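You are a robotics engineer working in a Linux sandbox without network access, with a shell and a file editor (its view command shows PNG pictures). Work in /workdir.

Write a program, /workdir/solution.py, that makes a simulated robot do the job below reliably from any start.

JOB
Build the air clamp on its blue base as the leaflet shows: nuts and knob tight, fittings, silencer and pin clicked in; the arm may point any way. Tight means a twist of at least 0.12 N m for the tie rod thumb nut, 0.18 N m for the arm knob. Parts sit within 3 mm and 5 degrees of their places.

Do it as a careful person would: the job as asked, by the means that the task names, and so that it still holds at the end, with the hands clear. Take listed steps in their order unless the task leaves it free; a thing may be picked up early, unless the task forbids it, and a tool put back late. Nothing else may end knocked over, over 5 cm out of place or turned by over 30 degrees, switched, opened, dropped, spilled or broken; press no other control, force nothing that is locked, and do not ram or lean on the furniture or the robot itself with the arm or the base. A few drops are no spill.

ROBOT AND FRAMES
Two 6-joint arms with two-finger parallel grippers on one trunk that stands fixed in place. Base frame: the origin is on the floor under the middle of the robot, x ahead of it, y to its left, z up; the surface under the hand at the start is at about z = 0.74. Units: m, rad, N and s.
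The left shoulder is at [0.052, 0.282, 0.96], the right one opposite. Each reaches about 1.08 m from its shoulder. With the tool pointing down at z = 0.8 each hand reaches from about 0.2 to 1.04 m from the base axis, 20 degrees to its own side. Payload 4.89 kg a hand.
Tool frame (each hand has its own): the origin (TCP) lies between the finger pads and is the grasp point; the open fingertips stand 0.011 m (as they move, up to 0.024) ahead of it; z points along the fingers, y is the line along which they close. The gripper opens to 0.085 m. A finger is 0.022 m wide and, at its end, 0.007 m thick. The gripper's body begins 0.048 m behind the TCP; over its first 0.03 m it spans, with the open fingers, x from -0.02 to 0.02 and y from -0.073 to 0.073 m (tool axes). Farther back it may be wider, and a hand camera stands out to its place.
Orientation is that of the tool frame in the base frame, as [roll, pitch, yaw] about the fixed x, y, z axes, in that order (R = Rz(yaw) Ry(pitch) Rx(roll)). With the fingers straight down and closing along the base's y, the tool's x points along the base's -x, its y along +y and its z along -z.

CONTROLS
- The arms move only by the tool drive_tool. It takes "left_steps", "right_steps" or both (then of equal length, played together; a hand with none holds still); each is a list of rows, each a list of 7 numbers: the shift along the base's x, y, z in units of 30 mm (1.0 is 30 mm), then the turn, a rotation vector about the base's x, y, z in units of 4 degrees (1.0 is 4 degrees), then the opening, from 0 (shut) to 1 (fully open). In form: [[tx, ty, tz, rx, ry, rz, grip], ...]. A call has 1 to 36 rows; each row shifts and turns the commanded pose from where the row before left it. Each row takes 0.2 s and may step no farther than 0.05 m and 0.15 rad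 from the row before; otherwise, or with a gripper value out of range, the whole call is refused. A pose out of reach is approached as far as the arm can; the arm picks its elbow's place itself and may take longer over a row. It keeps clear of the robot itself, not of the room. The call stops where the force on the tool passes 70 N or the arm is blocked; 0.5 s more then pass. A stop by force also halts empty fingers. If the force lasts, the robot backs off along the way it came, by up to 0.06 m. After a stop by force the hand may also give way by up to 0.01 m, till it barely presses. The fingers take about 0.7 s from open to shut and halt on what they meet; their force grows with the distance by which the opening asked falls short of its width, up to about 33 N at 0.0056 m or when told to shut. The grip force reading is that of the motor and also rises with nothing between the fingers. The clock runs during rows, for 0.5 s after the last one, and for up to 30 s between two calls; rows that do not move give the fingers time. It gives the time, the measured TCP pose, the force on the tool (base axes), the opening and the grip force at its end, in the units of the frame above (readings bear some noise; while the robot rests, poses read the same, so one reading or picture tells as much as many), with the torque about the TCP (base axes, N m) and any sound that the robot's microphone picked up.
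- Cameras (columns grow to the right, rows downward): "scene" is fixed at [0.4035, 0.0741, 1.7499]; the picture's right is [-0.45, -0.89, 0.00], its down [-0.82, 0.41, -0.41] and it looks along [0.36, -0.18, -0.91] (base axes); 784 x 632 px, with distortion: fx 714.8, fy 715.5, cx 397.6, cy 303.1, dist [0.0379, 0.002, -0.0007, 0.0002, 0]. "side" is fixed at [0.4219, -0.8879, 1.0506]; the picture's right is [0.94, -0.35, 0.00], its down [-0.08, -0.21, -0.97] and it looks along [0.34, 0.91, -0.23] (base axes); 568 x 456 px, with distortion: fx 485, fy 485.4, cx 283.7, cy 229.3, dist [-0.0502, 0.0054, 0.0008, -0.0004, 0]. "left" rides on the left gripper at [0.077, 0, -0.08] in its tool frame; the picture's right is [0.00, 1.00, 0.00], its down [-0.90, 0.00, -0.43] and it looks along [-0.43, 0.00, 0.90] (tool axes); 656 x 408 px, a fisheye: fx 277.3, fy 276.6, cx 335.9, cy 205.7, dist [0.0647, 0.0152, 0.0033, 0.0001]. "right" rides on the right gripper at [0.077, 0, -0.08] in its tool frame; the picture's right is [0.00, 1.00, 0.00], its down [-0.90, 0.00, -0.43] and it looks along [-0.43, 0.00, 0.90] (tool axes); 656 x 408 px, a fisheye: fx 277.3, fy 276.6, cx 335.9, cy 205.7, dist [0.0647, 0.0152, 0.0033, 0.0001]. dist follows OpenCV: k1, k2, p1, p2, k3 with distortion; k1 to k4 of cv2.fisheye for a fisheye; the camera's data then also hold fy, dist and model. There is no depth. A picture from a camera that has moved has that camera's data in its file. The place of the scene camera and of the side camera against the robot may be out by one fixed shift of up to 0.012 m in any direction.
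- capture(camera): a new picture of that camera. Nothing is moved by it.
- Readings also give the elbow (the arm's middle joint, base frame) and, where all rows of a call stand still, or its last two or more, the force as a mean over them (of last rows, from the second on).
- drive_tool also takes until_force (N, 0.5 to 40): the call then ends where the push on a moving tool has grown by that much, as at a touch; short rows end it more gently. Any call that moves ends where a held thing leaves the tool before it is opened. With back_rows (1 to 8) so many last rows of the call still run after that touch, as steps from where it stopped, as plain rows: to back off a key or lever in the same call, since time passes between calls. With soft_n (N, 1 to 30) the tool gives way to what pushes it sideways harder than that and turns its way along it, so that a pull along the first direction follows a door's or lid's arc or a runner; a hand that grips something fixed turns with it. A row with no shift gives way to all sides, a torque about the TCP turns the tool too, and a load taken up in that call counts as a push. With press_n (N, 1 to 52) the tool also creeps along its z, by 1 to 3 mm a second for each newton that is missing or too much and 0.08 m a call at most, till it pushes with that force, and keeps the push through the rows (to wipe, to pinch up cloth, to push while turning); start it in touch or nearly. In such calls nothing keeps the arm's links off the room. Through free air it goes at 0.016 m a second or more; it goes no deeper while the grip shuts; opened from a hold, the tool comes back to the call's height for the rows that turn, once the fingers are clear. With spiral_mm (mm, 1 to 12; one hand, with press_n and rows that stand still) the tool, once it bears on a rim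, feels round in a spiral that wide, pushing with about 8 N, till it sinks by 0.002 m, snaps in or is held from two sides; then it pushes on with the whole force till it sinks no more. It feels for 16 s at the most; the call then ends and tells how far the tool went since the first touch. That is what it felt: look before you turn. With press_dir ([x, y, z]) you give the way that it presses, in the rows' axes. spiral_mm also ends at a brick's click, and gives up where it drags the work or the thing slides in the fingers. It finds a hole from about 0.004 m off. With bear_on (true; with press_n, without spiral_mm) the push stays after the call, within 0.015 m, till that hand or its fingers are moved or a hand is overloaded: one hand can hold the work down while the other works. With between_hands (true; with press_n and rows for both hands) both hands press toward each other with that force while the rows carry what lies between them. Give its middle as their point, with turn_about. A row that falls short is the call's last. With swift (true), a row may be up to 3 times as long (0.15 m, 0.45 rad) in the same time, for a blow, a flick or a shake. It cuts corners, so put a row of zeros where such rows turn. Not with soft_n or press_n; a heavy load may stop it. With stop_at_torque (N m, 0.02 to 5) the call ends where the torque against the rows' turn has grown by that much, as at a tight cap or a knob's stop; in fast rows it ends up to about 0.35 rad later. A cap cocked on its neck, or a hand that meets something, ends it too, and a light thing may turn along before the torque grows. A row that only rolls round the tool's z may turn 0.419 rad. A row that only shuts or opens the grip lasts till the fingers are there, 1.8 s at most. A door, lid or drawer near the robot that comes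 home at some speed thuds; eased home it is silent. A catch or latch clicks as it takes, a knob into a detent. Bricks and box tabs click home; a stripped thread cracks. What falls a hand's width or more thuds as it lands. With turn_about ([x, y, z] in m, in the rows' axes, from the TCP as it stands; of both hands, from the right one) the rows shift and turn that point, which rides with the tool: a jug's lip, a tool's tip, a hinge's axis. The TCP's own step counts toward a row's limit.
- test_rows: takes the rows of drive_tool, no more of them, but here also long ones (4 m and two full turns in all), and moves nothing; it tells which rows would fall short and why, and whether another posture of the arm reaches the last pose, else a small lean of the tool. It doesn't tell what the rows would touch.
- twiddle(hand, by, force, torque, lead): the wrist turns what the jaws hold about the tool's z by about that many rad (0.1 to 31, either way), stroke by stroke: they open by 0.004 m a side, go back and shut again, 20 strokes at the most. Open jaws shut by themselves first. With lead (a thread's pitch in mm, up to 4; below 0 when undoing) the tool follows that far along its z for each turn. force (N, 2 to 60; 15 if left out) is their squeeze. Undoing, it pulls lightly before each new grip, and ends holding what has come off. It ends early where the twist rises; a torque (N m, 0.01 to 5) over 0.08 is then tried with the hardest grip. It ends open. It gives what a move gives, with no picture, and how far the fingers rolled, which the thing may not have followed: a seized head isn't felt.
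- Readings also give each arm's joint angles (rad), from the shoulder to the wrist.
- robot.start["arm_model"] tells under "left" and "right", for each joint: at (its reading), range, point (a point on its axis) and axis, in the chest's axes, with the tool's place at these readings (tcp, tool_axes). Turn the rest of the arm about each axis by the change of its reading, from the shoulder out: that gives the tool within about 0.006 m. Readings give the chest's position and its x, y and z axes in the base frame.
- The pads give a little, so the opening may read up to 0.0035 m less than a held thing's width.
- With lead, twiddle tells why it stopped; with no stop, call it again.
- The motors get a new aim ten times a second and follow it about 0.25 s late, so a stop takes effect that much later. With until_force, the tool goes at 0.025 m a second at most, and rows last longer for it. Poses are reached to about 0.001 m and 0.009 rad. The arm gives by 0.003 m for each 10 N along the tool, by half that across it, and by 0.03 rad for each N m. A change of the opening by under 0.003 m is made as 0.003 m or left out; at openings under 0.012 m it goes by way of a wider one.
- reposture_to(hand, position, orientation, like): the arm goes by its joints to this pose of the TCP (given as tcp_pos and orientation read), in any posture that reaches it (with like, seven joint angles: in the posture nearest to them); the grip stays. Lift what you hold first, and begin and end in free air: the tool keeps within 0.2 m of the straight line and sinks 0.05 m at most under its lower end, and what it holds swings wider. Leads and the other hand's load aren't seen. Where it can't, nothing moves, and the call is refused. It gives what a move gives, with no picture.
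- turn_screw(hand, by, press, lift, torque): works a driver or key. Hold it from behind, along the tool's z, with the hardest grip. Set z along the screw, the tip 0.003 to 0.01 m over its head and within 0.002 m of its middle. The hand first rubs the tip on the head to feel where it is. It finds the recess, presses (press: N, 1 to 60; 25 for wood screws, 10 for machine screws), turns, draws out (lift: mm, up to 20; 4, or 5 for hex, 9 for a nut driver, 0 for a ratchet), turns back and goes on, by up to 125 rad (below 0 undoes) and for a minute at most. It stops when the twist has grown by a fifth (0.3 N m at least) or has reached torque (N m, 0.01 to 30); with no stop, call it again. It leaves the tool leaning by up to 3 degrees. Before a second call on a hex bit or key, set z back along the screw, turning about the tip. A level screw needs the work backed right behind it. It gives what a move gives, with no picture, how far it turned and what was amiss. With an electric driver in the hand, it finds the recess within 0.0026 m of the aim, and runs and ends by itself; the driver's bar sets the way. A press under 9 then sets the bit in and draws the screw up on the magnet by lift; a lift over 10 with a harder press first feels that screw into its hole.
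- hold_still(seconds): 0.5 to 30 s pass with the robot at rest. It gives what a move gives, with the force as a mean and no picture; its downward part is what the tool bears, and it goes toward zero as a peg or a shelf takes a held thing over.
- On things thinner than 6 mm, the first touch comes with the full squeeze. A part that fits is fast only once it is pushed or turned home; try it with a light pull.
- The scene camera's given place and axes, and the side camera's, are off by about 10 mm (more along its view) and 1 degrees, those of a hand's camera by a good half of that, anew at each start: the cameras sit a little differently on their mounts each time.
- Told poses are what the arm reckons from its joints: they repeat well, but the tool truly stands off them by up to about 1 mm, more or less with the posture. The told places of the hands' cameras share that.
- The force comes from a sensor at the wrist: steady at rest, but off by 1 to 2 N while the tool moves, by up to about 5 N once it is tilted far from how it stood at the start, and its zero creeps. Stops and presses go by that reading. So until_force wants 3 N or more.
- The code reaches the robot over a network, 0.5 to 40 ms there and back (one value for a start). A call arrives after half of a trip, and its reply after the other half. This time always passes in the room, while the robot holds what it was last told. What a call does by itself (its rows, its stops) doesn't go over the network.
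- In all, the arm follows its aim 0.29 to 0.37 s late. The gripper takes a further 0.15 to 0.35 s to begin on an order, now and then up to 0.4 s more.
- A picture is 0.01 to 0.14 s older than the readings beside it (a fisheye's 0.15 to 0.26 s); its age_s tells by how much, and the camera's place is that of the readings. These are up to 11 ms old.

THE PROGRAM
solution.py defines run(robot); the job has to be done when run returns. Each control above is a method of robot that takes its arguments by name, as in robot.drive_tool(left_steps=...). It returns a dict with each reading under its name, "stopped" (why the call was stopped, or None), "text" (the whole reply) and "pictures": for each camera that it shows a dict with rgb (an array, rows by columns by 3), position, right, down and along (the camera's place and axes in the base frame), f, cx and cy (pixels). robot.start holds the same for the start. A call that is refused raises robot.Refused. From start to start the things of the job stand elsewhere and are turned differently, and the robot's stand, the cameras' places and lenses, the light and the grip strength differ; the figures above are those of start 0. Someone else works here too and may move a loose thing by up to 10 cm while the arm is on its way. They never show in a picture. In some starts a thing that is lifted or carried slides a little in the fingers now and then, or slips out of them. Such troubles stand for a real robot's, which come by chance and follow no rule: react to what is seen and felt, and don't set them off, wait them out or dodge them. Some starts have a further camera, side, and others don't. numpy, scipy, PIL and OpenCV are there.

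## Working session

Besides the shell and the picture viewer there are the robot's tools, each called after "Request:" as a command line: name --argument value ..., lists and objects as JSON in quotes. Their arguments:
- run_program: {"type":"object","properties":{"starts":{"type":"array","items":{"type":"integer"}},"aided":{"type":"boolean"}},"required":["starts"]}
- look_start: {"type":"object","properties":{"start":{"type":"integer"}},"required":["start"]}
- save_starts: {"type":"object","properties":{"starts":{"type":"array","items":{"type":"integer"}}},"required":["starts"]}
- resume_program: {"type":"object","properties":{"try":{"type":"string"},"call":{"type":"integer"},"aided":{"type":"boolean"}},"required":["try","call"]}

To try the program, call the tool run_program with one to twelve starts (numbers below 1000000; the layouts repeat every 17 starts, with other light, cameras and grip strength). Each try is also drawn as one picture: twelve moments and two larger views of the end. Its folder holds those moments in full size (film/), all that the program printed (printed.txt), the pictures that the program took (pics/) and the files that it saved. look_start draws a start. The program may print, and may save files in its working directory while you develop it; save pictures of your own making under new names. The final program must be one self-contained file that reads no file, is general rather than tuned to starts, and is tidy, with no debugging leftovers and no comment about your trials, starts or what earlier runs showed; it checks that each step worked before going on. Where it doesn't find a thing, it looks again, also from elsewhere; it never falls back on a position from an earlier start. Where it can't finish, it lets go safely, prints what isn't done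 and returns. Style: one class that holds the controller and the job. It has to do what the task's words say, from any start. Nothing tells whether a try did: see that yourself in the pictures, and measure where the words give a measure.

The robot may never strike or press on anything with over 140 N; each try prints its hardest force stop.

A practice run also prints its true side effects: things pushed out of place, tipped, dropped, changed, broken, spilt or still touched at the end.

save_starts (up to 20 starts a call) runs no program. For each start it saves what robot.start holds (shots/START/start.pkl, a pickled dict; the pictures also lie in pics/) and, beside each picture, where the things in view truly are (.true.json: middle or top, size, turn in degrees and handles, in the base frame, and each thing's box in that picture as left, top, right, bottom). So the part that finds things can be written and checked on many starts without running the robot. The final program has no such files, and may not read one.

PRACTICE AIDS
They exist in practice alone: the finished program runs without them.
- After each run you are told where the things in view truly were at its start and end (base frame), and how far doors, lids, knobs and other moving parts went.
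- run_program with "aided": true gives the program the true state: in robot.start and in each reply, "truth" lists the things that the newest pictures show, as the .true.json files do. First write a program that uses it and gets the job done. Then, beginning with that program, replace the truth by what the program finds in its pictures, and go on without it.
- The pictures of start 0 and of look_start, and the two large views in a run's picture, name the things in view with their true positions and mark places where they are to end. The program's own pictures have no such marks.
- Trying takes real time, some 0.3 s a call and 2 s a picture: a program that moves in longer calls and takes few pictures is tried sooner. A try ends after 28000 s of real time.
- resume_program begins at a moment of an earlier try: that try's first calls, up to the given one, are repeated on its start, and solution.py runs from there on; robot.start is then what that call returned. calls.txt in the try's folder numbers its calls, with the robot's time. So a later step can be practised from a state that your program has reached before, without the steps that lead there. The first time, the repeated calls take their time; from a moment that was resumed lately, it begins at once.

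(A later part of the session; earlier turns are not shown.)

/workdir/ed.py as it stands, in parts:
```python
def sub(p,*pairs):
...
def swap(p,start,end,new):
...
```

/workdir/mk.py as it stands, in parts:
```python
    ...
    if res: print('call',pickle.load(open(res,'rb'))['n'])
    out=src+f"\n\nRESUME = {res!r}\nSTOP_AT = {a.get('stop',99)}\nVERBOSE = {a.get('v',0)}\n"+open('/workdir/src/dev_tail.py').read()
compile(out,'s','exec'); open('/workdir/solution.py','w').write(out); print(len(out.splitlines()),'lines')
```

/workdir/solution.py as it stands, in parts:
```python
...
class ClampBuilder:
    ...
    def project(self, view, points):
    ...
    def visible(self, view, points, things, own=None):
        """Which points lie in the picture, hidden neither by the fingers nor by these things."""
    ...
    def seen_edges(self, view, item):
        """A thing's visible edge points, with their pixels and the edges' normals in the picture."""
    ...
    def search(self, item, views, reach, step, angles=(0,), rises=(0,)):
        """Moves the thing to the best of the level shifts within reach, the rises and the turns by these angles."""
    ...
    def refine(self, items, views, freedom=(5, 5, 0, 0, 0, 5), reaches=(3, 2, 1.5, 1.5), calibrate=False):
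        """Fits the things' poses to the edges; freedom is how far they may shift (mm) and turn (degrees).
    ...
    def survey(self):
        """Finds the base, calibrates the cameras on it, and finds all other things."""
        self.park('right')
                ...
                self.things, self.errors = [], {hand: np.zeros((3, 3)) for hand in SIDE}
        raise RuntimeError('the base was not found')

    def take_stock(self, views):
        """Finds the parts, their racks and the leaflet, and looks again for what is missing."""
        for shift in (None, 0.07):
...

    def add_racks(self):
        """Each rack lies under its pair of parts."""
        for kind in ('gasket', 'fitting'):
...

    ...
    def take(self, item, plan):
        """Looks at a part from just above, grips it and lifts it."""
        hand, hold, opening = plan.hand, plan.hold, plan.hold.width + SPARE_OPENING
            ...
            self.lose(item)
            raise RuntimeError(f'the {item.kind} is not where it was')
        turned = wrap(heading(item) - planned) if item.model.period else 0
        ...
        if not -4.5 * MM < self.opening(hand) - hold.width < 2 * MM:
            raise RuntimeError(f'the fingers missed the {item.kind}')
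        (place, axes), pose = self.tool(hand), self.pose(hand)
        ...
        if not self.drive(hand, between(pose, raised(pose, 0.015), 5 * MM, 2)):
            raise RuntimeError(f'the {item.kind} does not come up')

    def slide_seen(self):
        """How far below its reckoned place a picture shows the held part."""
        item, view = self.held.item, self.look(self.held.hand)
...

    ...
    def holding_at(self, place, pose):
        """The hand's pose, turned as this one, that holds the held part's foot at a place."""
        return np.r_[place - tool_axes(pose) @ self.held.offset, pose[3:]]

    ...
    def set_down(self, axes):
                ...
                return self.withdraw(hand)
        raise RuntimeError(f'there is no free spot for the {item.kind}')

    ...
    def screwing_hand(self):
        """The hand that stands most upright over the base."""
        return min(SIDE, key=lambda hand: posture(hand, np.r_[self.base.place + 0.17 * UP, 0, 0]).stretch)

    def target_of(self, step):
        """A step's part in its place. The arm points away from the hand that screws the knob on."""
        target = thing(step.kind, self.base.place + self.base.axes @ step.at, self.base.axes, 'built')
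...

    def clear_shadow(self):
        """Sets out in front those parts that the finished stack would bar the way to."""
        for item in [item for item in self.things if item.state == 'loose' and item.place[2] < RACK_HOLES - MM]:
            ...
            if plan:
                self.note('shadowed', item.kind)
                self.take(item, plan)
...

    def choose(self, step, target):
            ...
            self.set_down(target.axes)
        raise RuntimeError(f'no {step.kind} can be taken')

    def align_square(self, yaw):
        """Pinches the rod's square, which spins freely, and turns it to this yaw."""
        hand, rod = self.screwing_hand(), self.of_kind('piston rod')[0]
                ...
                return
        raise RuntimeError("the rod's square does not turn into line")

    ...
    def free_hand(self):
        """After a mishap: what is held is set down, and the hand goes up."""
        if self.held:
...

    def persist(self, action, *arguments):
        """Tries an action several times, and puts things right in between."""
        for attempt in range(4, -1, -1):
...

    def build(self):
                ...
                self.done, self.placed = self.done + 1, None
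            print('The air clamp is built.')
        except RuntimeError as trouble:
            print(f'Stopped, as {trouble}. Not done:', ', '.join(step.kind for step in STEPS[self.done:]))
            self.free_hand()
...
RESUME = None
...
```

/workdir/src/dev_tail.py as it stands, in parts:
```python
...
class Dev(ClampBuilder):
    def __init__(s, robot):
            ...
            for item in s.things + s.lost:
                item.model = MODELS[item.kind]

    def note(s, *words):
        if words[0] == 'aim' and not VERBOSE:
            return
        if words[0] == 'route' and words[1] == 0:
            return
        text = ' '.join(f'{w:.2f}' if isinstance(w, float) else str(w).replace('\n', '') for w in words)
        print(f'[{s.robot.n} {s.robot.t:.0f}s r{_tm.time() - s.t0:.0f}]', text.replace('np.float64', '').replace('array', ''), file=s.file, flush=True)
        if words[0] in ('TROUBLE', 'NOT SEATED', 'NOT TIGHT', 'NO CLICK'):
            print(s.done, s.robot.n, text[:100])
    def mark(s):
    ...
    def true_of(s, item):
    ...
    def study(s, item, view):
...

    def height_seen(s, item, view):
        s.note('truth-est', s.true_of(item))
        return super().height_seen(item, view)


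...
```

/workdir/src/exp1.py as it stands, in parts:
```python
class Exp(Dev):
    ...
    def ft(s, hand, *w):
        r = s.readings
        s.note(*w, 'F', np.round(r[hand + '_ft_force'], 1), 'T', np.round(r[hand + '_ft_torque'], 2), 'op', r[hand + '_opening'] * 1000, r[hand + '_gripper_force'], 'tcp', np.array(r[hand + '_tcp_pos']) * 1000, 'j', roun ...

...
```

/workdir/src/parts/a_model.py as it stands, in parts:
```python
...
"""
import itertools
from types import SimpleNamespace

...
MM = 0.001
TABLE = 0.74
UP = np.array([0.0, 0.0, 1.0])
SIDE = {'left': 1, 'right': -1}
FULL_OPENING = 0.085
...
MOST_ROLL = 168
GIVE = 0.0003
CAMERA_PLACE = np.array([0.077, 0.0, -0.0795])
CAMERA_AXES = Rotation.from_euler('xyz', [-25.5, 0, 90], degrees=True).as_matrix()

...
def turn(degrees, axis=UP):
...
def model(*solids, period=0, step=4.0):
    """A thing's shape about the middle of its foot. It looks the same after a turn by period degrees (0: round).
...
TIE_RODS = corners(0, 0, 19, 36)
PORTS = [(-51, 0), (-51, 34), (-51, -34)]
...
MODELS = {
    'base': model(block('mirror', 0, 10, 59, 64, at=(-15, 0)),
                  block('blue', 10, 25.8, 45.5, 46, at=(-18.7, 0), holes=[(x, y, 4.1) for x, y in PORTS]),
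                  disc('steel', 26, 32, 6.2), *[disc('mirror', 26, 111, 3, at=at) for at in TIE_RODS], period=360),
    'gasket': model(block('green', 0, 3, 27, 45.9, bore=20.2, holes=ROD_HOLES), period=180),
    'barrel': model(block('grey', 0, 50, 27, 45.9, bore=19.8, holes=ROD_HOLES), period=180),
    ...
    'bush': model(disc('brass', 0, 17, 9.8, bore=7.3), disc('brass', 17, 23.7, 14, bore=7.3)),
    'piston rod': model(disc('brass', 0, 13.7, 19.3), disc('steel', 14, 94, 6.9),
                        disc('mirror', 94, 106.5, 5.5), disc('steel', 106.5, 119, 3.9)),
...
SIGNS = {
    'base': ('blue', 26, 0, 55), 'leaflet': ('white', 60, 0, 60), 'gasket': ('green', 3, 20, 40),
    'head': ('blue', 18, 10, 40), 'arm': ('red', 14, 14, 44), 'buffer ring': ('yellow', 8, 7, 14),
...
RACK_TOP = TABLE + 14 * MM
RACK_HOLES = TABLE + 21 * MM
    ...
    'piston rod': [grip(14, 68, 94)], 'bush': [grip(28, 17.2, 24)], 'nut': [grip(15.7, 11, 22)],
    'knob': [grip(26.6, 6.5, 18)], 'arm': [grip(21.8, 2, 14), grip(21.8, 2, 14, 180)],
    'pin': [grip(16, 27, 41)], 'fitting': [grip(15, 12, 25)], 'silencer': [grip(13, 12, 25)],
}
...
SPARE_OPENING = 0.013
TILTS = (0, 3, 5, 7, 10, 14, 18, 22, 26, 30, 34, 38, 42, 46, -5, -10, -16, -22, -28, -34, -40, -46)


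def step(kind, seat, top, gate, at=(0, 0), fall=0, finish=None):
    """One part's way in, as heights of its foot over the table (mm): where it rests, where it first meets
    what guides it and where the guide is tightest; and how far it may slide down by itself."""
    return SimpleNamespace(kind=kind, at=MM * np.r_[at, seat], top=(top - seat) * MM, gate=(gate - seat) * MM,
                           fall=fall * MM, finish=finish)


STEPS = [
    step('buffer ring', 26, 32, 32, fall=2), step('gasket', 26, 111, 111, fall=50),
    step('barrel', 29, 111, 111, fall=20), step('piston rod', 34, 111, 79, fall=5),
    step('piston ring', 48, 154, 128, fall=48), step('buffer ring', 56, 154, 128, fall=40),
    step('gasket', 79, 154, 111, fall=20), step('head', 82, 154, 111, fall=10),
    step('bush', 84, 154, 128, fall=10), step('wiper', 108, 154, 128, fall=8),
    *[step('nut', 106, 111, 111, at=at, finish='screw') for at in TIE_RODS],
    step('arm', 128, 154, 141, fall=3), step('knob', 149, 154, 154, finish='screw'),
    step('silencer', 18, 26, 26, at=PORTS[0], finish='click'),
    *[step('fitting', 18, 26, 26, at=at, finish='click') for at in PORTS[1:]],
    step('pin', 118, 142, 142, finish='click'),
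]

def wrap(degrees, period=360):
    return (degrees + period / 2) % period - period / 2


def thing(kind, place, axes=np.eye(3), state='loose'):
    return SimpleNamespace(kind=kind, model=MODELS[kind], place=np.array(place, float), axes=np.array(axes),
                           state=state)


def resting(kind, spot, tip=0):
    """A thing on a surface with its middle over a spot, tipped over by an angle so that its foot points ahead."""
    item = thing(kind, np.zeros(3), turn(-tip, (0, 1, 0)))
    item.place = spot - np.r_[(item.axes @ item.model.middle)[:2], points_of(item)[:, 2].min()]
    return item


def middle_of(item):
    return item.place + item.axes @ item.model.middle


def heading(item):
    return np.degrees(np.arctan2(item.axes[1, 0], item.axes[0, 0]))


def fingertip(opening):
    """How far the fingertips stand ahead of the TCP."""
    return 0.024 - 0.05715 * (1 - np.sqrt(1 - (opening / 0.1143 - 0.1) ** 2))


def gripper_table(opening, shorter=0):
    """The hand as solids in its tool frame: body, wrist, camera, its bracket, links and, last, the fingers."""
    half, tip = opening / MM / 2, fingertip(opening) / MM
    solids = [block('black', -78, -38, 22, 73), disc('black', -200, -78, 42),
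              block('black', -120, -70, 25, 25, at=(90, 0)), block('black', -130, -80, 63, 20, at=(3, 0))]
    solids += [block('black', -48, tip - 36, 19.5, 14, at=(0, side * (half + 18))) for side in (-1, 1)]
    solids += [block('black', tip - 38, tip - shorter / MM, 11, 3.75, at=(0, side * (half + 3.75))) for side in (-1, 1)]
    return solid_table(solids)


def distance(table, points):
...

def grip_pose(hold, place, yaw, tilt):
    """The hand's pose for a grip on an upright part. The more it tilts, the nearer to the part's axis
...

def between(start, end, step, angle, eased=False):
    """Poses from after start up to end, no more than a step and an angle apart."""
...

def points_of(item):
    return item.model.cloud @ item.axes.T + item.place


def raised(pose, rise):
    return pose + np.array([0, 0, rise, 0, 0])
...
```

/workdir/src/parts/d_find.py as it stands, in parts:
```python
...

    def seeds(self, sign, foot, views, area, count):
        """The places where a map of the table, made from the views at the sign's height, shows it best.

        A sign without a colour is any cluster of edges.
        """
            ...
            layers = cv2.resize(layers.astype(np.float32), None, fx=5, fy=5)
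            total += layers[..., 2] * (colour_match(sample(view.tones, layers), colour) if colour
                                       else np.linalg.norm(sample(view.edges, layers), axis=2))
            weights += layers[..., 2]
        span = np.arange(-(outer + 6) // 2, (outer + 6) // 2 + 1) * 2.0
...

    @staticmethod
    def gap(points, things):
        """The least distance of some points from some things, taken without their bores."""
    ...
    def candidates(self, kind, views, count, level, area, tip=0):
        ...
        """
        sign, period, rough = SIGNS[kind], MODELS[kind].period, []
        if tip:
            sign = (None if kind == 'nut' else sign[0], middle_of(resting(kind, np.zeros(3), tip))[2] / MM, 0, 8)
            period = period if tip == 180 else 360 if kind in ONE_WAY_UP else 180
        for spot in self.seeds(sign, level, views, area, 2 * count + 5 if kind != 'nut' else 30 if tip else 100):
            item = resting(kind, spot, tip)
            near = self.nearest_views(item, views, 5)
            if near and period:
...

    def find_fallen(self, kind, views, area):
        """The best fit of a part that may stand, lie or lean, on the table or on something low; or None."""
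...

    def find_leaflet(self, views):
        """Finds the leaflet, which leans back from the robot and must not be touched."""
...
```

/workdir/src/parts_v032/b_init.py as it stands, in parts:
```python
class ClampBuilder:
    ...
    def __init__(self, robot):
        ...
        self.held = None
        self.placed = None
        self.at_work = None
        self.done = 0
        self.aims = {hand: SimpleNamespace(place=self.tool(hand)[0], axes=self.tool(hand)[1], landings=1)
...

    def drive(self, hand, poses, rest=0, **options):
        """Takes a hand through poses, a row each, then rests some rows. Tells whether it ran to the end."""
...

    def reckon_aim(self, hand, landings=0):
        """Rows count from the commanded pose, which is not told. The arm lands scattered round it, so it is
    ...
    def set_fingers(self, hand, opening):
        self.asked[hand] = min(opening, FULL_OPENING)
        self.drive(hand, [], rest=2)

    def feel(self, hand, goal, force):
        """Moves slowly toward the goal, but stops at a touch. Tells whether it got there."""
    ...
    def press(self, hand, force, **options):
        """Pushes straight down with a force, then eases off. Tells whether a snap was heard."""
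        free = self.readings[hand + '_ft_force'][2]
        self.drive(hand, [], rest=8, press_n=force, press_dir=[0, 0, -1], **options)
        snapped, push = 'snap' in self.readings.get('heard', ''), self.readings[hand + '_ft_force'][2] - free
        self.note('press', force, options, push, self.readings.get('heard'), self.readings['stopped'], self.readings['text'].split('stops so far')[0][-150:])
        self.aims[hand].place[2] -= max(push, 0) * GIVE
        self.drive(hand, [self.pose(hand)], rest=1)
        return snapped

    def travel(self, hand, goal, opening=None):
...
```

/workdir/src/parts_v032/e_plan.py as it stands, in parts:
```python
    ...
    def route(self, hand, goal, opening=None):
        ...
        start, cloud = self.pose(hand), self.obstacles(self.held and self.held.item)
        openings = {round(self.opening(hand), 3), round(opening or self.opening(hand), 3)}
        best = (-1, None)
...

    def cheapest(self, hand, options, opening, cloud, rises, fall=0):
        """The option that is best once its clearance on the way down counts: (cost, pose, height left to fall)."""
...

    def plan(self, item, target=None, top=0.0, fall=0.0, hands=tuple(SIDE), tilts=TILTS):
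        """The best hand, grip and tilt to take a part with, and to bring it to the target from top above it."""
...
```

View /workdir/v/a.png

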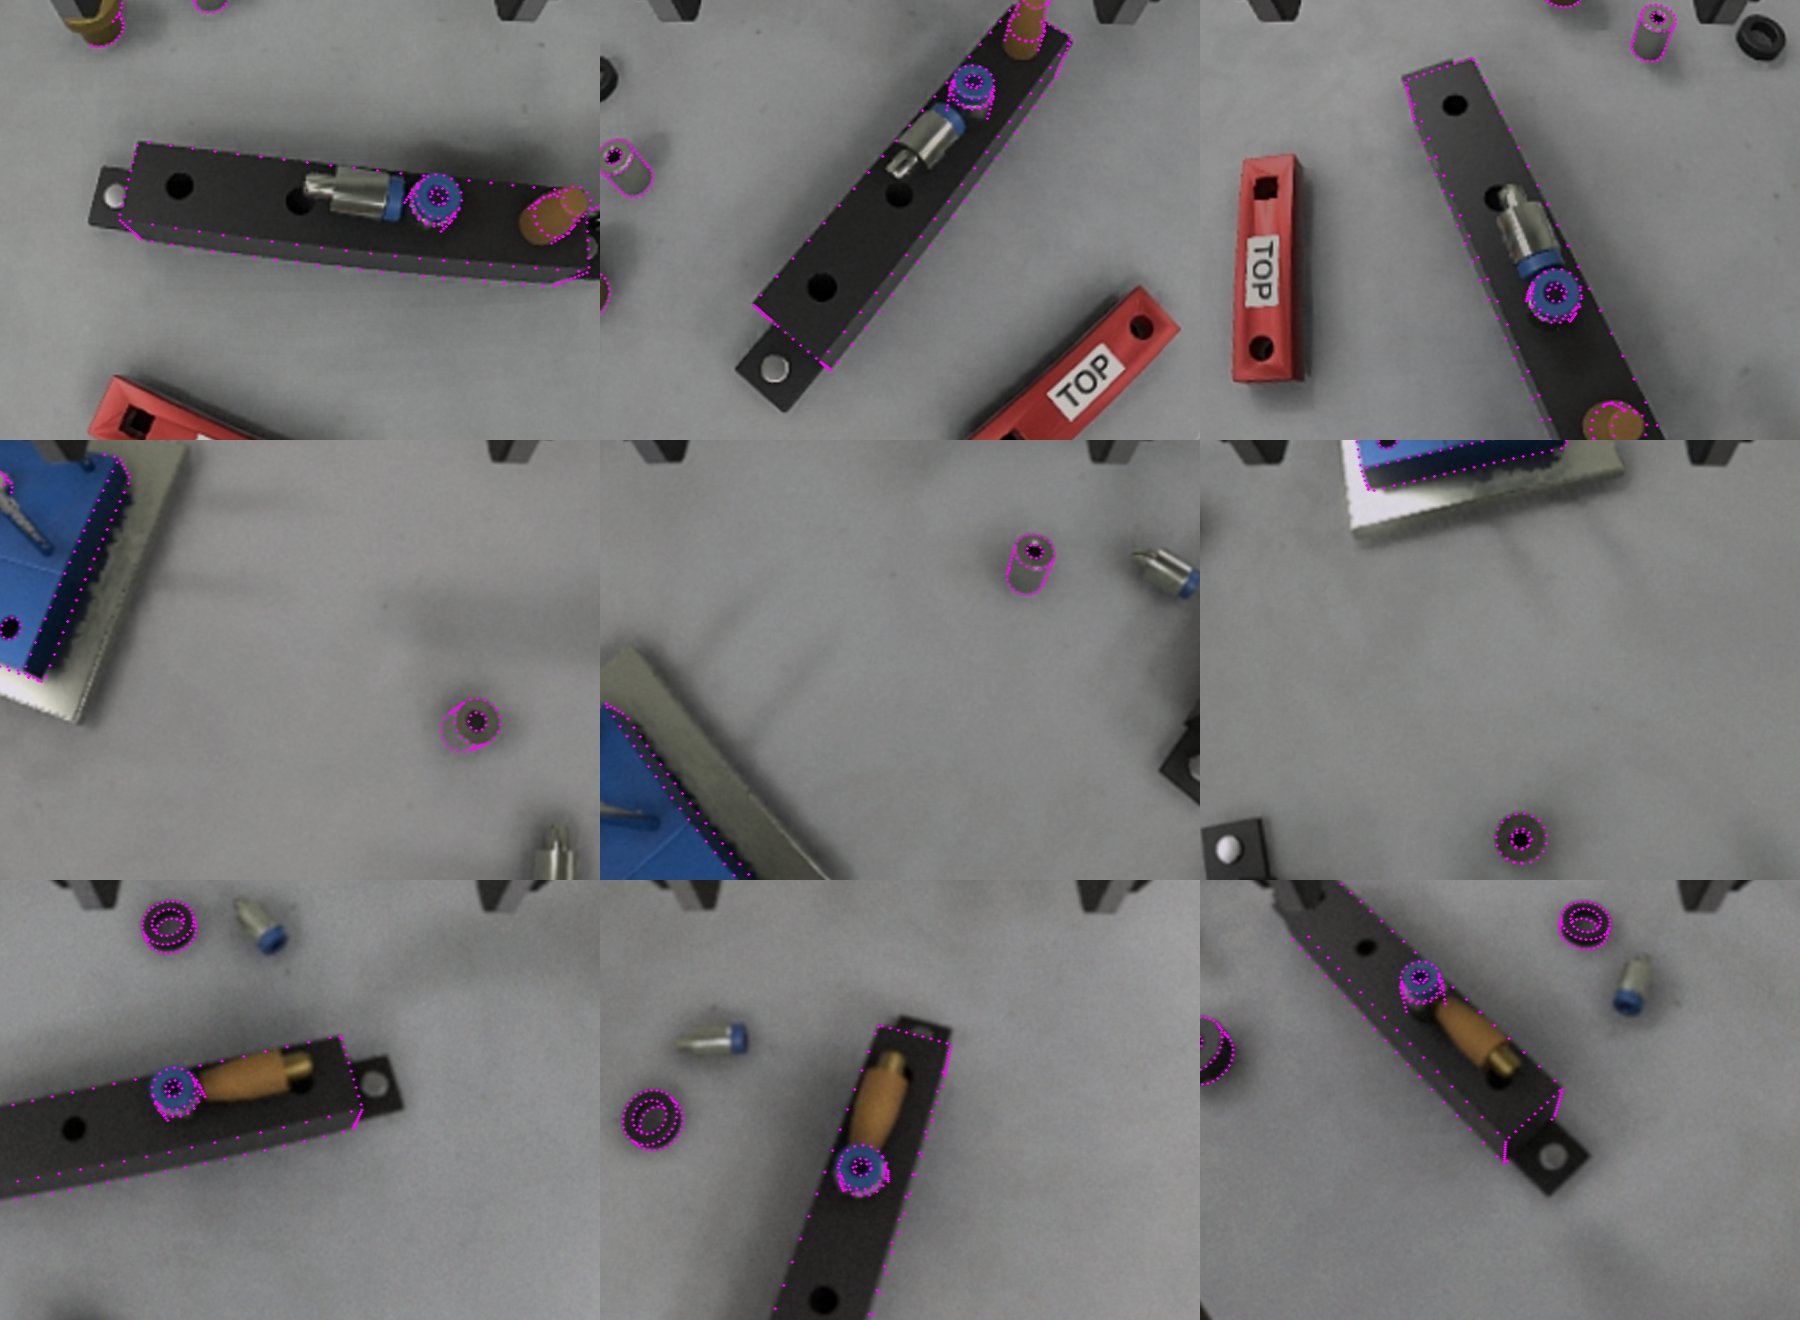

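```bash
cd /workdir; python - <<'E'
from ed import *
# ---------------- a_model
sub('a_model.py',
"""    'knob': [grip(26.6, 6.5, 18)],""","""    'knob': [grip(27.4, 6.5, 18)],""",
"'silencer': [grip(13, 12, 25)],","'silencer': [grip(13.8, 11.5, 21)],",
"""TILTS = (0, 3, 5, 7, 10, 14, 18, 22, 26, 30, 34, 38, 42, 46, -5, -10, -16, -22, -28, -34, -40, -46)
""","""TILTS = (0, 3, 5, 7, 10, 14, 18, 22, 26, 30, 34, 38, 42, 46, -5, -10, -16, -22, -28, -34, -40, -46, -52, -58)

# Threads: their lead and the twist (N m) that they are tightened with. A stroke ends at this angle of the last joint.
THREADS = {'nut': (1 * MM, 0.27), 'knob': (1.25 * MM, 0.36)}
STROKE_END = 155
""",
"""def step(kind, seat, top, gate, at=(0, 0), fall=0, finish=None):
    \"\"\"One part's way in, as heights of its foot over the table (mm): where it rests, where it first meets
    what guides it and where the guide is tightest; and how far it may slide down by itself.\"\"\"
    return SimpleNamespace(kind=kind, at=MM * np.r_[at, seat], top=(top - seat) * MM, gate=(gate - seat) * MM,
                           fall=fall * MM, finish=finish)
""","""def step(kind, seat, top, at=(0, 0), fall=0, finish=None, state='built'):
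    \"\"\"One part's way in, as heights of its foot over the table (mm): where it rests and where it first meets
    what guides it; and how far it may slide down by itself.\"\"\"
    return SimpleNamespace(kind=kind, at=MM * np.r_[at, seat], top=(top - seat) * MM, fall=fall * MM, finish=finish,
                           state=state)
""")
swap('a_model.py',"STEPS = [","\n\n\ndef wrap","""STEPS = [
    step('buffer ring', 26, 32, fall=2), step('gasket', 26, 111, fall=50), step('barrel', 29, 111, fall=20),
    step('piston rod', 34, 111, fall=5, state='inside'), step('piston ring', 48, 154, fall=48, state='inside'),
    step('buffer ring', 56, 154, fall=40, state='inside'), step('gasket', 79, 154, fall=20),
    step('head', 82, 154, fall=10), step('bush', 84, 154, fall=10), step('wiper', 108, 154, fall=8),
    *[step('nut', 106, 111, at=at, finish='screw') for at in TIE_RODS],
    step('arm', 128, 154, fall=3), step('knob', 149, 154, finish='screw'),
    step('silencer', 18, 26, at=PORTS[0], finish='click'),
    *[step('fitting', 18, 26, at=at, finish='click') for at in PORTS[1:]],
    step('pin', 118, 142, finish='click'),
]""")
swap('a_model.py',"def thing(kind","def fingertip",'''def thing(kind, place, axes=np.eye(3), state='loose'):
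    """A thing in the scene. It counts as still there while a picture bears it out by at least its proof."""
    return SimpleNamespace(kind=kind, model=MODELS[kind], place=np.array(place, float), axes=np.array(axes),
                           state=state, proof=1.0)


def resting(kind, spot, axes):
    """A thing with these axes on a surface, its middle over a spot."""
    item = thing(kind, np.zeros(3), axes)
    item.place = spot - np.r_[middle_of(item)[:2], points_of(item)[:, 2].min()]
    return item


def points_of(item):
    return item.model.cloud @ item.axes.T + item.place


def middle_of(item):
    return item.place + item.axes @ item.model.middle


def heading(item):
    """A thing's turn about the upright. One that has fallen over points its foot that way."""
    return np.degrees(np.arctan2(-item.axes[0, 1], item.axes[1, 1]))


def stands(item):
    return item.axes[2, 2] > np.cos(np.radians(5))


def lies(item):
    return abs(item.axes[2, 2]) < np.cos(np.radians(45))


''')
swap('a_model.py',"def grip_pose(hold","def between",'''def reachable(hand, poses, rise):
    """Those of some poses that the arm reaches, also when raised by rise; each with its cost, best first."""
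    options = []
    for pose in (unwound(hand, pose) for pose in poses):
        if within_reach(hand, raised(pose, rise)) and within_reach(hand, pose):
            arm = posture(hand, raised(pose, rise))
            options.append((0.6 * (arm.roll / 120) ** 2 + 15 * max(arm.stretch - 0.78, 0), pose))
    return sorted(options, key=lambda option: option[0])


def grip_pose(hold, item, yaw, tilt):
    """The hand's pose for a grip, reckoned from the fingertips' lowest corner. On a standing part, that goes
    the nearer to the part's axis the more the hand tilts, so that the pads still bear on a flat part."""
    pose = np.r_[item.place, yaw, tilt]
    axes, lean = tool_axes(pose), np.radians(abs(tilt))
    sign, ends = 1 if tilt >= 0 else -1, item.place + np.outer((hold.low, hold.top), item.axes[:, 2])
    if lies(item):
        corner = ends.mean(0) + 4 * MM * axes[:, 2] + sign * 11 * MM * axes[:, 0]
        corner[2] = max(corner[2], points_of(item)[:, 2].min() + 0.7 * MM)
    else:
        face = hold.top - hold.low
        back = np.clip(0.17 * face / max(np.tan(lean), 1e-6), min(face, 2 * MM), 11 * MM * np.cos(lean))
        corner = ends.mean(0) - sign * back * turn(yaw)[:, 0] + hold.aside * axes[:, 1]
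        corner[2] = max(ends[:, 2].min(), TABLE + np.clip(hold.low, -1.2 * MM, 0.7 * MM))
    pose[:3] = corner - sign * 11 * MM * axes[:, 0] - fingertip(hold.width) * axes[:, 2]
    return pose


def grip_poses(hand, item, hold, tilt, rise):
    yaws = heading(item) + hold.yaw + np.arange(0, 360, item.model.period or (180 if lies(item) else 15))
    return reachable(hand, [grip_pose(hold, item, yaw, tilt) for yaw in yaws], rise)


def resting_tilt(item, pose):
    """The hand's tilt for setting down a part that it holds from this pose, and how poor the outcome is.

    Best is to stand the part up; next best is to lay it on its side, from where a second grip can do that.
    """
    tilts = np.arange(-60, 45)
    axis = item.axes[:, 2] @ tool_axes(pose)
    tips = np.degrees(np.arccos(np.clip([tool_axes(np.r_[pose[:4], tilt])[2] @ axis for tilt in tilts], -1, 1)))
    misses = np.min([tips, abs(tips - item.model.lying) + 10, 200 - tips], axis=0)
    return tilts[misses.argmin()], misses.min()


''')
sub('a_model.py',"""def points_of(item):
    return item.model.cloud @ item.axes.T + item.place


def raised""","def raised")

# ---------------- b_init
swap('b_init.py',"    def drive(self","    def reckon_aim",'''    def wind(self, hand):
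        """The last joint's angle, counted like the yaw."""
        return SIDE[hand] * np.degrees(self.readings[hand + '_joint angles'][6])

    def play(self, hand, rows, **options):
        """Runs rows of a shift (m) and a turn (degrees). Tells whether they ran to the end."""
        aim = self.aims[hand]
        for row in rows:
            aim.place, aim.axes = aim.place + row[:3], turn(1, row[3:]) @ aim.axes
        rows = [np.r_[row[:3] / 0.03, row[3:] / 4, self.asked[hand] / FULL_OPENING].tolist() for row in rows]
        for first in range(0, len(rows), 36):
            try:
                self.readings = self.robot.drive_tool(**{hand + '_steps': rows[first:first + 36]}, **options)
            except self.robot.Refused as refusal:
                self.reckon_aim(hand)
                raise RuntimeError(f'a move was refused ({refusal})')
            self.snapped |= 'snap' in self.readings.get('heard', '')
            if self.readings['stopped']:
                break
        if self.readings['stopped'] or 'press_n' in options:
            self.reckon_aim(hand)
        self.track_held()
        return not self.readings['stopped']

    def drive(self, hand, poses, rest=0, **options):
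        """Takes a hand through poses, a row each, then rests some rows. Tells whether it ran to the end."""
        aim, rows = self.aims[hand], []
        place, axes = aim.place + self.errors[hand][2], aim.axes
        for pose in poses:
            shift, twist = pose[:3] - place, Rotation.from_matrix(tool_axes(pose) @ axes.T).as_rotvec(degrees=True)
            count = 1 + int(max(np.linalg.norm(shift) / 0.049, np.linalg.norm(twist) / 8.4))
            rows += [np.r_[shift, twist] / count] * count
            place, axes = pose[:3], tool_axes(pose)
        arrived = self.play(hand, rows + [np.zeros(6)] * rest, **options)
        if arrived and poses:
            self.reckon_aim(hand, aim.landings)
        return arrived

    def roll(self, hand, wind, pace=23.5, sink=0.0, **options):
        """Sinks a little, then rolls the tool about its own axis until the last joint stands at this angle."""
        angle = self.wind(hand) - wind
        count = 1 + int(abs(angle) / pace)
        rows = [np.r_[0, 0, 0, self.aims[hand].axes[:, 2] * angle / count]] * count
        return self.play(hand, [np.r_[-sink * UP, 0, 0, 0]] * (sink > 0) + rows, **options)

''')
sub('b_init.py',"""        self.placed = None
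""","""        self.placed = None
        self.snapped = False
""",
"""        self.drive(hand, [], rest=2)

    def feel""","""        self.play(hand, [np.zeros(6)] * 2)

    def feel""",
"""Tells whether a snap was heard.\"\"\"
        free = self.readings[hand + '_ft_force'][2]
        self.drive(hand, [], rest=8, press_n=force, press_dir=[0, 0, -1], **options)
        snapped, push = 'snap' in self.readings.get('heard', ''), self.readings[hand + '_ft_force'][2] - free
        self.note('press', force, options, push, self.readings.get('heard'), self.readings['stopped'], self.readings['text'].split('stops so far')[0][-150:])
""","""Tells whether a spiral found its way into something.\"\"\"
        free = self.readings[hand + '_ft_force'][2]
        self.play(hand, [np.zeros(6)] * 8, press_n=force, press_dir=[0, 0, -1], **options)
        caught, push = 'two sides' in (self.readings['stopped'] or ''), self.readings[hand + '_ft_force'][2] - free
        self.note('press', force, options, push, self.readings.get('heard'), caught)
""","        return snapped\n","        return caught\n")

# ---------------- e_plan
sub('e_plan.py',"openings = {round(self.opening(hand), 3), round(opening or self.opening(hand), 3)}","openings = {round(width, 3) for width in (self.opening(hand), opening) if width is not None}")
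swap('e_plan.py',"    @staticmethod\n    def grip_poses","    def cheapest","")
swap('e_plan.py',"    def plan(self",None,'''    def plan(self, item, step=None, hands=tuple(SIDE), tilts=TILTS, holds=None, lift=0.015):
        """The best hand, grip and tilt to take a part with; with a step, also to bring it to its place."""
        cloud, others, target = self.obstacles(), self.obstacles(item), step and self.target_of(step)
        options, best = [], None
        for hand, hold, tilt in itertools.product(hands, holds or GRIPS[item.kind], tilts):
            takes = grip_poses(hand, item, hold, tilt, lift)
            if not stands(item):
                takes = sorted(((cost + resting_tilt(item, pose)[1], pose) for cost, pose in takes
                                if self.clearance(hand, pose, hold.width, others) > MM), key=lambda option: option[0])
            puts = grip_poses(hand, target, hold, tilt, step.top + 4 * MM) if step and takes else [(0, None)]
            cost = abs(tilt) / (15 if item.model.radius > 0.015 else 8) + 0.3 * (hand != self.at_work) + 3 * bool(hold.aside)
            if takes and puts:
                options.append((cost + takes[0][0] + puts[0][0], cost, hand, hold, takes, puts))
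        for least, cost, hand, hold, takes, puts in sorted(options, key=lambda option: option[0]):
            if best and least + 0.2 + 20 * best.short >= best.cost:
                break
            take = self.cheapest(hand, takes, hold.width + SPARE_OPENING, cloud, (0, 0.012, 0.03))
            put = (0, None, 0)
            if step and take[0] < np.inf:
                put = self.cheapest(hand, puts, hold.width + 0.008, others, np.arange(0, step.top + 0.012, 0.008), step.fall)
            cost += take[0] + put[0]
            if cost < (best.cost if best else np.inf):
                best = SimpleNamespace(cost=cost, item=item, hand=hand, hold=hold, take=take[1], put=put[1], short=put[2])
        return best

''')

# ---------------- d_find
sub('d_find.py',
"""    def seeds(self, sign, foot, views, area, count):
        \"\"\"The places where a map of the table, made from the views at the sign's height, shows it best.

        A sign without a colour is any cluster of edges.""",
"""    def seeds(self, sign, foot, views, area, count, known=()):
        \"\"\"The places where a map of the table, made from the views at the sign's height, shows it best.

        A sign without a colour is any cluster of edges. The known things are blanked out of the pictures.""",
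"""            total += layers[..., 2] * (colour_match(sample(view.tones, layers), colour) if colour
                                       else np.linalg.norm(sample(view.edges, layers), axis=2))
""","""            new = np.ones(view.usable.shape, np.uint8)
            for other in known:
                if self.visible(view, middle_of(other)[None], ())[0]:
                    cv2.fillConvexPoly(new, cv2.convexHull(self.project(view, points_of(other)).astype(np.int32)), 0)
            match = (colour_match(sample(view.tones, layers), colour) if colour
                     else np.linalg.norm(sample(view.edges, layers), axis=2))
            total += layers[..., 2] * sample(new, layers) * match
""",
"""        sign, period, rough = SIGNS[kind], MODELS[kind].period, []
        if tip:
            sign = (None if kind == 'nut' else sign[0], middle_of(resting(kind, np.zeros(3), tip))[2] / MM, 0, 8)
            period = period if tip == 180 else 360 if kind in ONE_WAY_UP else 180
        for spot in self.seeds(sign, level, views, area, 2 * count + 5 if kind != 'nut' else 30 if tip else 100):
            item = resting(kind, spot, tip)
""","""        sign, period, axes, rough = SIGNS[kind], MODELS[kind].period, turn(-tip, (0, 1, 0)), []
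        if tip:
            sign = (None if kind == 'nut' else sign[0], middle_of(resting(kind, np.zeros(3), axes))[2] / MM, 0, 8)
            period = period if tip == 180 else 360 if kind in ONE_WAY_UP else 180
        tries = 2 * count + 5 if kind != 'nut' else 30 if tip else 100
        for spot in self.seeds(sign, level, views, area, tries, self.of_kind(kind)):
            item = resting(kind, spot, axes)
""")
swap('d_find.py',"    def find_fallen","    def find_leaflet",'''    def in_sight(self, item, views):
        """Near 1 unless known things hide most of a thing in the views."""
        seen, all_told = (sum(self.visible(view, points_of(item)[::5], things).sum() for view in views)
                          for things in (self.things, ()))
        return min(seen / max(0.7 * all_told, 1), 1)

    def fallen_fits(self, kind, views, area):
        """Fits of a part that may stand, lie or lean, on the table or on something else: (worth, part), best first."""
        tips = [0] + [MODELS[kind].lying] * (not MODELS[kind].period) + [180] * (kind in ONE_WAY_UP)
        anchor, fits = self.anchor(), []
        levels = [TABLE, RACK_TOP, TABLE + 0.028] + [points_of(anchor)[:, 2].max()] * (anchor is not self.base)
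        for level, tip in itertools.product(levels, tips):
            for item, near in self.candidates(kind, views, 1, level, area.clip(*WORK_AREA), tip):
                if level == TABLE:
                    fits.append((self.borne_out(item, near) * self.in_sight(item, near), thing(kind, item.place, item.axes)))
                self.search(item, near, 0.002, 0.001, rises=MM * np.arange(-8, 9, 2))
                self.refine([item], near, freedom=(5, 5, 5, 8, 8, 5), reaches=(4, 3, 2, 1.5))
                low = points_of(item)[:, 2].min() - TABLE
                if abs(low) < 3 * MM or (low > 0 and self.gap(points_of(item), self.things) < 4 * MM):
                    fits.append((0.9 * self.borne_out(item, near) * self.in_sight(item, near), item))
        best = []
        for worth, item in sorted(fits, key=lambda fit: -fit[0]):
            apart = all(np.linalg.norm(middle_of(item) - middle_of(other)) > 0.025 for _, other in best)
            if worth > 0.35 and apart and self.has_room(item):
                best.append((worth, item))
        self.note('fallen', kind, [(round(w, 2), (middle_of(i) * 1000).round(), round(np.degrees(np.arccos(i.axes[2, 2].clip(-1, 1))))) for w, i in best[:4]])
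        return best

''')
E
cat > src/parts/f_job.py <<'E'
    # ---------------------------------------------------------------- looking round

    def pictures_from(self, hand, viewpoints):
        """Takes pictures with the camera at each (eye, yaw, tilt), or as near to it as reach and room allow."""
        views = []
        for eye, yaw, tilt in viewpoints:
            pose = np.r_[eye, yaw, tilt]
            pose[:3] -= tool_axes(pose) @ CAMERA_PLACE
            with contextlib.suppress(RuntimeError):
                self.travel(hand, self.clear_above(hand, pose, FULL_OPENING), FULL_OPENING)
                views.append(self.look(hand))
        return views

    def sweep(self, shift):
        """Pictures of the whole table, each hand over its own half."""
        views, lanes = [], np.array([0.52, 0.37, 0.22, 0.07]) - shift
        for hand, side in SIDE.items():
            views += self.pictures_from(hand, [((0.67 - shift / 2, side * y, 1.01), 0, 0) for y in lanes]
                                        + [((0.91, side * y, 1.03), -150 * side, -15) for y in lanes[::-1]])
        return views

    def circle(self, spot, ring=GLANCES, hand=None):
        """Pictures of a spot from several sides."""
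        hand = hand or (self.at_work if abs(spot[1]) < 0.12 else None) or ('left' if spot[1] > 0 else 'right')
        viewpoints = []
        for turned, tilt, height in ring:
            yaw = posture(hand, np.r_[spot, 0, 0]).bearing + turned * SIDE[hand]
            viewpoints.append((spot + height * (UP - np.tan(np.radians(tilt + 15)) * turn(yaw)[:, 0]), yaw, tilt))
        return self.pictures_from(hand, viewpoints)

    def survey(self):
        """Finds the base, calibrates the cameras on it, and finds all other things."""
        self.park('right')
        views = []
        for shift in (0, 0.07):
            views += self.sweep(shift)
            for seed in self.seeds(SIGNS['base'], TABLE, views, WORK_AREA, 2):
                base = thing('base', seed + (0.0187, 0, 0), state='fixed')
                self.things = [base]
                for hand in ('right', 'left'):
                    views += self.circle(seed + 0.026 * UP, RING, hand)
                near = [view for view in views if np.linalg.norm(view.told_eye - base.place) < 0.45
                        and len(self.seen_edges(view, base)[0]) > 90]
                self.calibrate(base, near)
                self.note('base', base.place * 1000, heading(base), self.borne_out(base, near))
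                if self.borne_out(base, near) >= 1:
                    self.base = base
                    return self.take_stock(views)
                self.things, self.errors = [], {hand: np.zeros((3, 3)) for hand in SIDE}
        raise RuntimeError('the base was not found')

    def take_stock(self, views):
        """Finds the parts, their racks and the leaflet, and looks again for what is missing."""
        for shift in (None, 0.07):
            if shift:
                views = self.sweep(shift)
            if not self.of_kind('leaflet'):
                self.things += self.find_leaflet(views)
            for kind in FEET:
                if self.missing(kind):
                    self.find(kind, views, self.missing(kind))
                    self.add_racks()
            self.refine([item for item in self.things if item.kind not in ROUGHLY_MODELLED], views,
                        reaches=(2, 1.5, 1.5), calibrate=True)
            self.note('stock', {kind: self.missing(kind) for kind in FEET if self.missing(kind)}, self.errors)
            if self.of_kind('leaflet') and not any(map(self.missing, FEET)):
                break
        self.lost = [thing(kind, self.base.place) for kind in FEET for _ in range(self.missing(kind))]

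    def add_racks(self):
        """Each rack lies under its pair of parts."""
        for kind in ('gasket', 'fitting'):
            pair = self.of_kind(kind)
            if len(pair) == 2 and not self.of_kind(kind + ' rack'):
                (x, y, _), middle = pair[1].place - pair[0].place, (pair[0].place + pair[1].place) / 2
                axes = turn(np.degrees(np.arctan2(y, x)))
                self.things.append(thing(kind + ' rack', (*middle[:2], TABLE), axes, 'fixed'))

    def of_kind(self, kind, state=None):
        return [item for item in self.things if item.kind == kind and state in (None, item.state)]

    def missing(self, kind):
        return sum(step.kind == kind for step in STEPS) - len(self.of_kind(kind))

    def confirm(self, item, views):
        """Fits a thing to new pictures. Tells whether it is still there, within a few mm."""
        before = item.place, item.axes
        self.search(item, views, 0.004, 0.001, (-8, -4, 0, 4, 8) if lies(item) else (0,))
        self.refine([item], views, reaches=(2, 1.5))
        worth = self.borne_out(item, views)
        self.note('confirm', item.kind, round(worth, 2), (item.place - before[0]) * 1000, heading(item))
        if worth < item.proof:
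            item.place, item.axes = before
        return worth >= item.proof

    def lose(self, item):
        """Notes that a part is not where it was thought to be."""
        self.things = [other for other in self.things if other is not item]
        self.lost.append(item)
        if item is self.placed:
            self.placed = None

    def searches(self, spot):
        """Pictures in which to seek a lost part, with the area to seek in: first round a spot, then all over.

        A part that fell may have knocked its neighbours away, so these are checked too.
        """
        views = self.circle(np.r_[spot[:2].clip(*WORK_AREA), TABLE])
        for other in list(self.things):
            if other.state == 'loose' and np.linalg.norm((other.place - spot)[:2]) < 0.09 and views:
                if not self.confirm(other, views):
                    self.lose(other)
        yield views, spot[:2] + np.array([[-0.16], [0.16]])
        for shift in (0, 0.07):
            yield self.sweep(shift), WORK_AREA

    def seek(self, kind, spot):
        """Finds a lost part. A doubtful fit gets a closer look."""
        for views, area in self.searches(spot):
            for worth, item in self.fallen_fits(kind, views, area)[:3] if views else ():
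                if worth < 1.5:
                    middle = middle_of(item)
                    fits = self.fallen_fits(kind, self.circle(middle), middle[:2] + np.array([[-0.04], [0.04]]))
                    worth, item = fits[0] if fits else (0, None)
                if worth >= 0.7:
                    item.proof = 0.5
                    return item
        raise RuntimeError(f'the {kind} was not found')

    def anchor(self):
        """The topmost large part of what is built."""
        return (self.of_kind('head', 'built') or self.of_kind('barrel', 'built') or [self.base])[0]

    def follow_base(self, views):
        """The base is not fixed. Where pictures show that it has moved, all that is built moves with it."""
        anchor = self.anchor()
        place, axes = anchor.place, anchor.axes
        self.search(anchor, views, 0.005, 0.001, (-4, -2, 0, 2, 4))
        self.refine([anchor], views, reaches=(2, 1.5))
        shift, twist, worth = anchor.place - place, anchor.axes @ axes.T, self.borne_out(anchor, views)
        anchor.place, anchor.axes = place, axes
        self.note('follow', anchor.kind, len(views), shift * 1000, np.degrees(twist[1, 0]), worth)
        if worth < 1.2 or (np.linalg.norm(shift) < 1.2 * MM and abs(twist[1, 0]) < 0.02):
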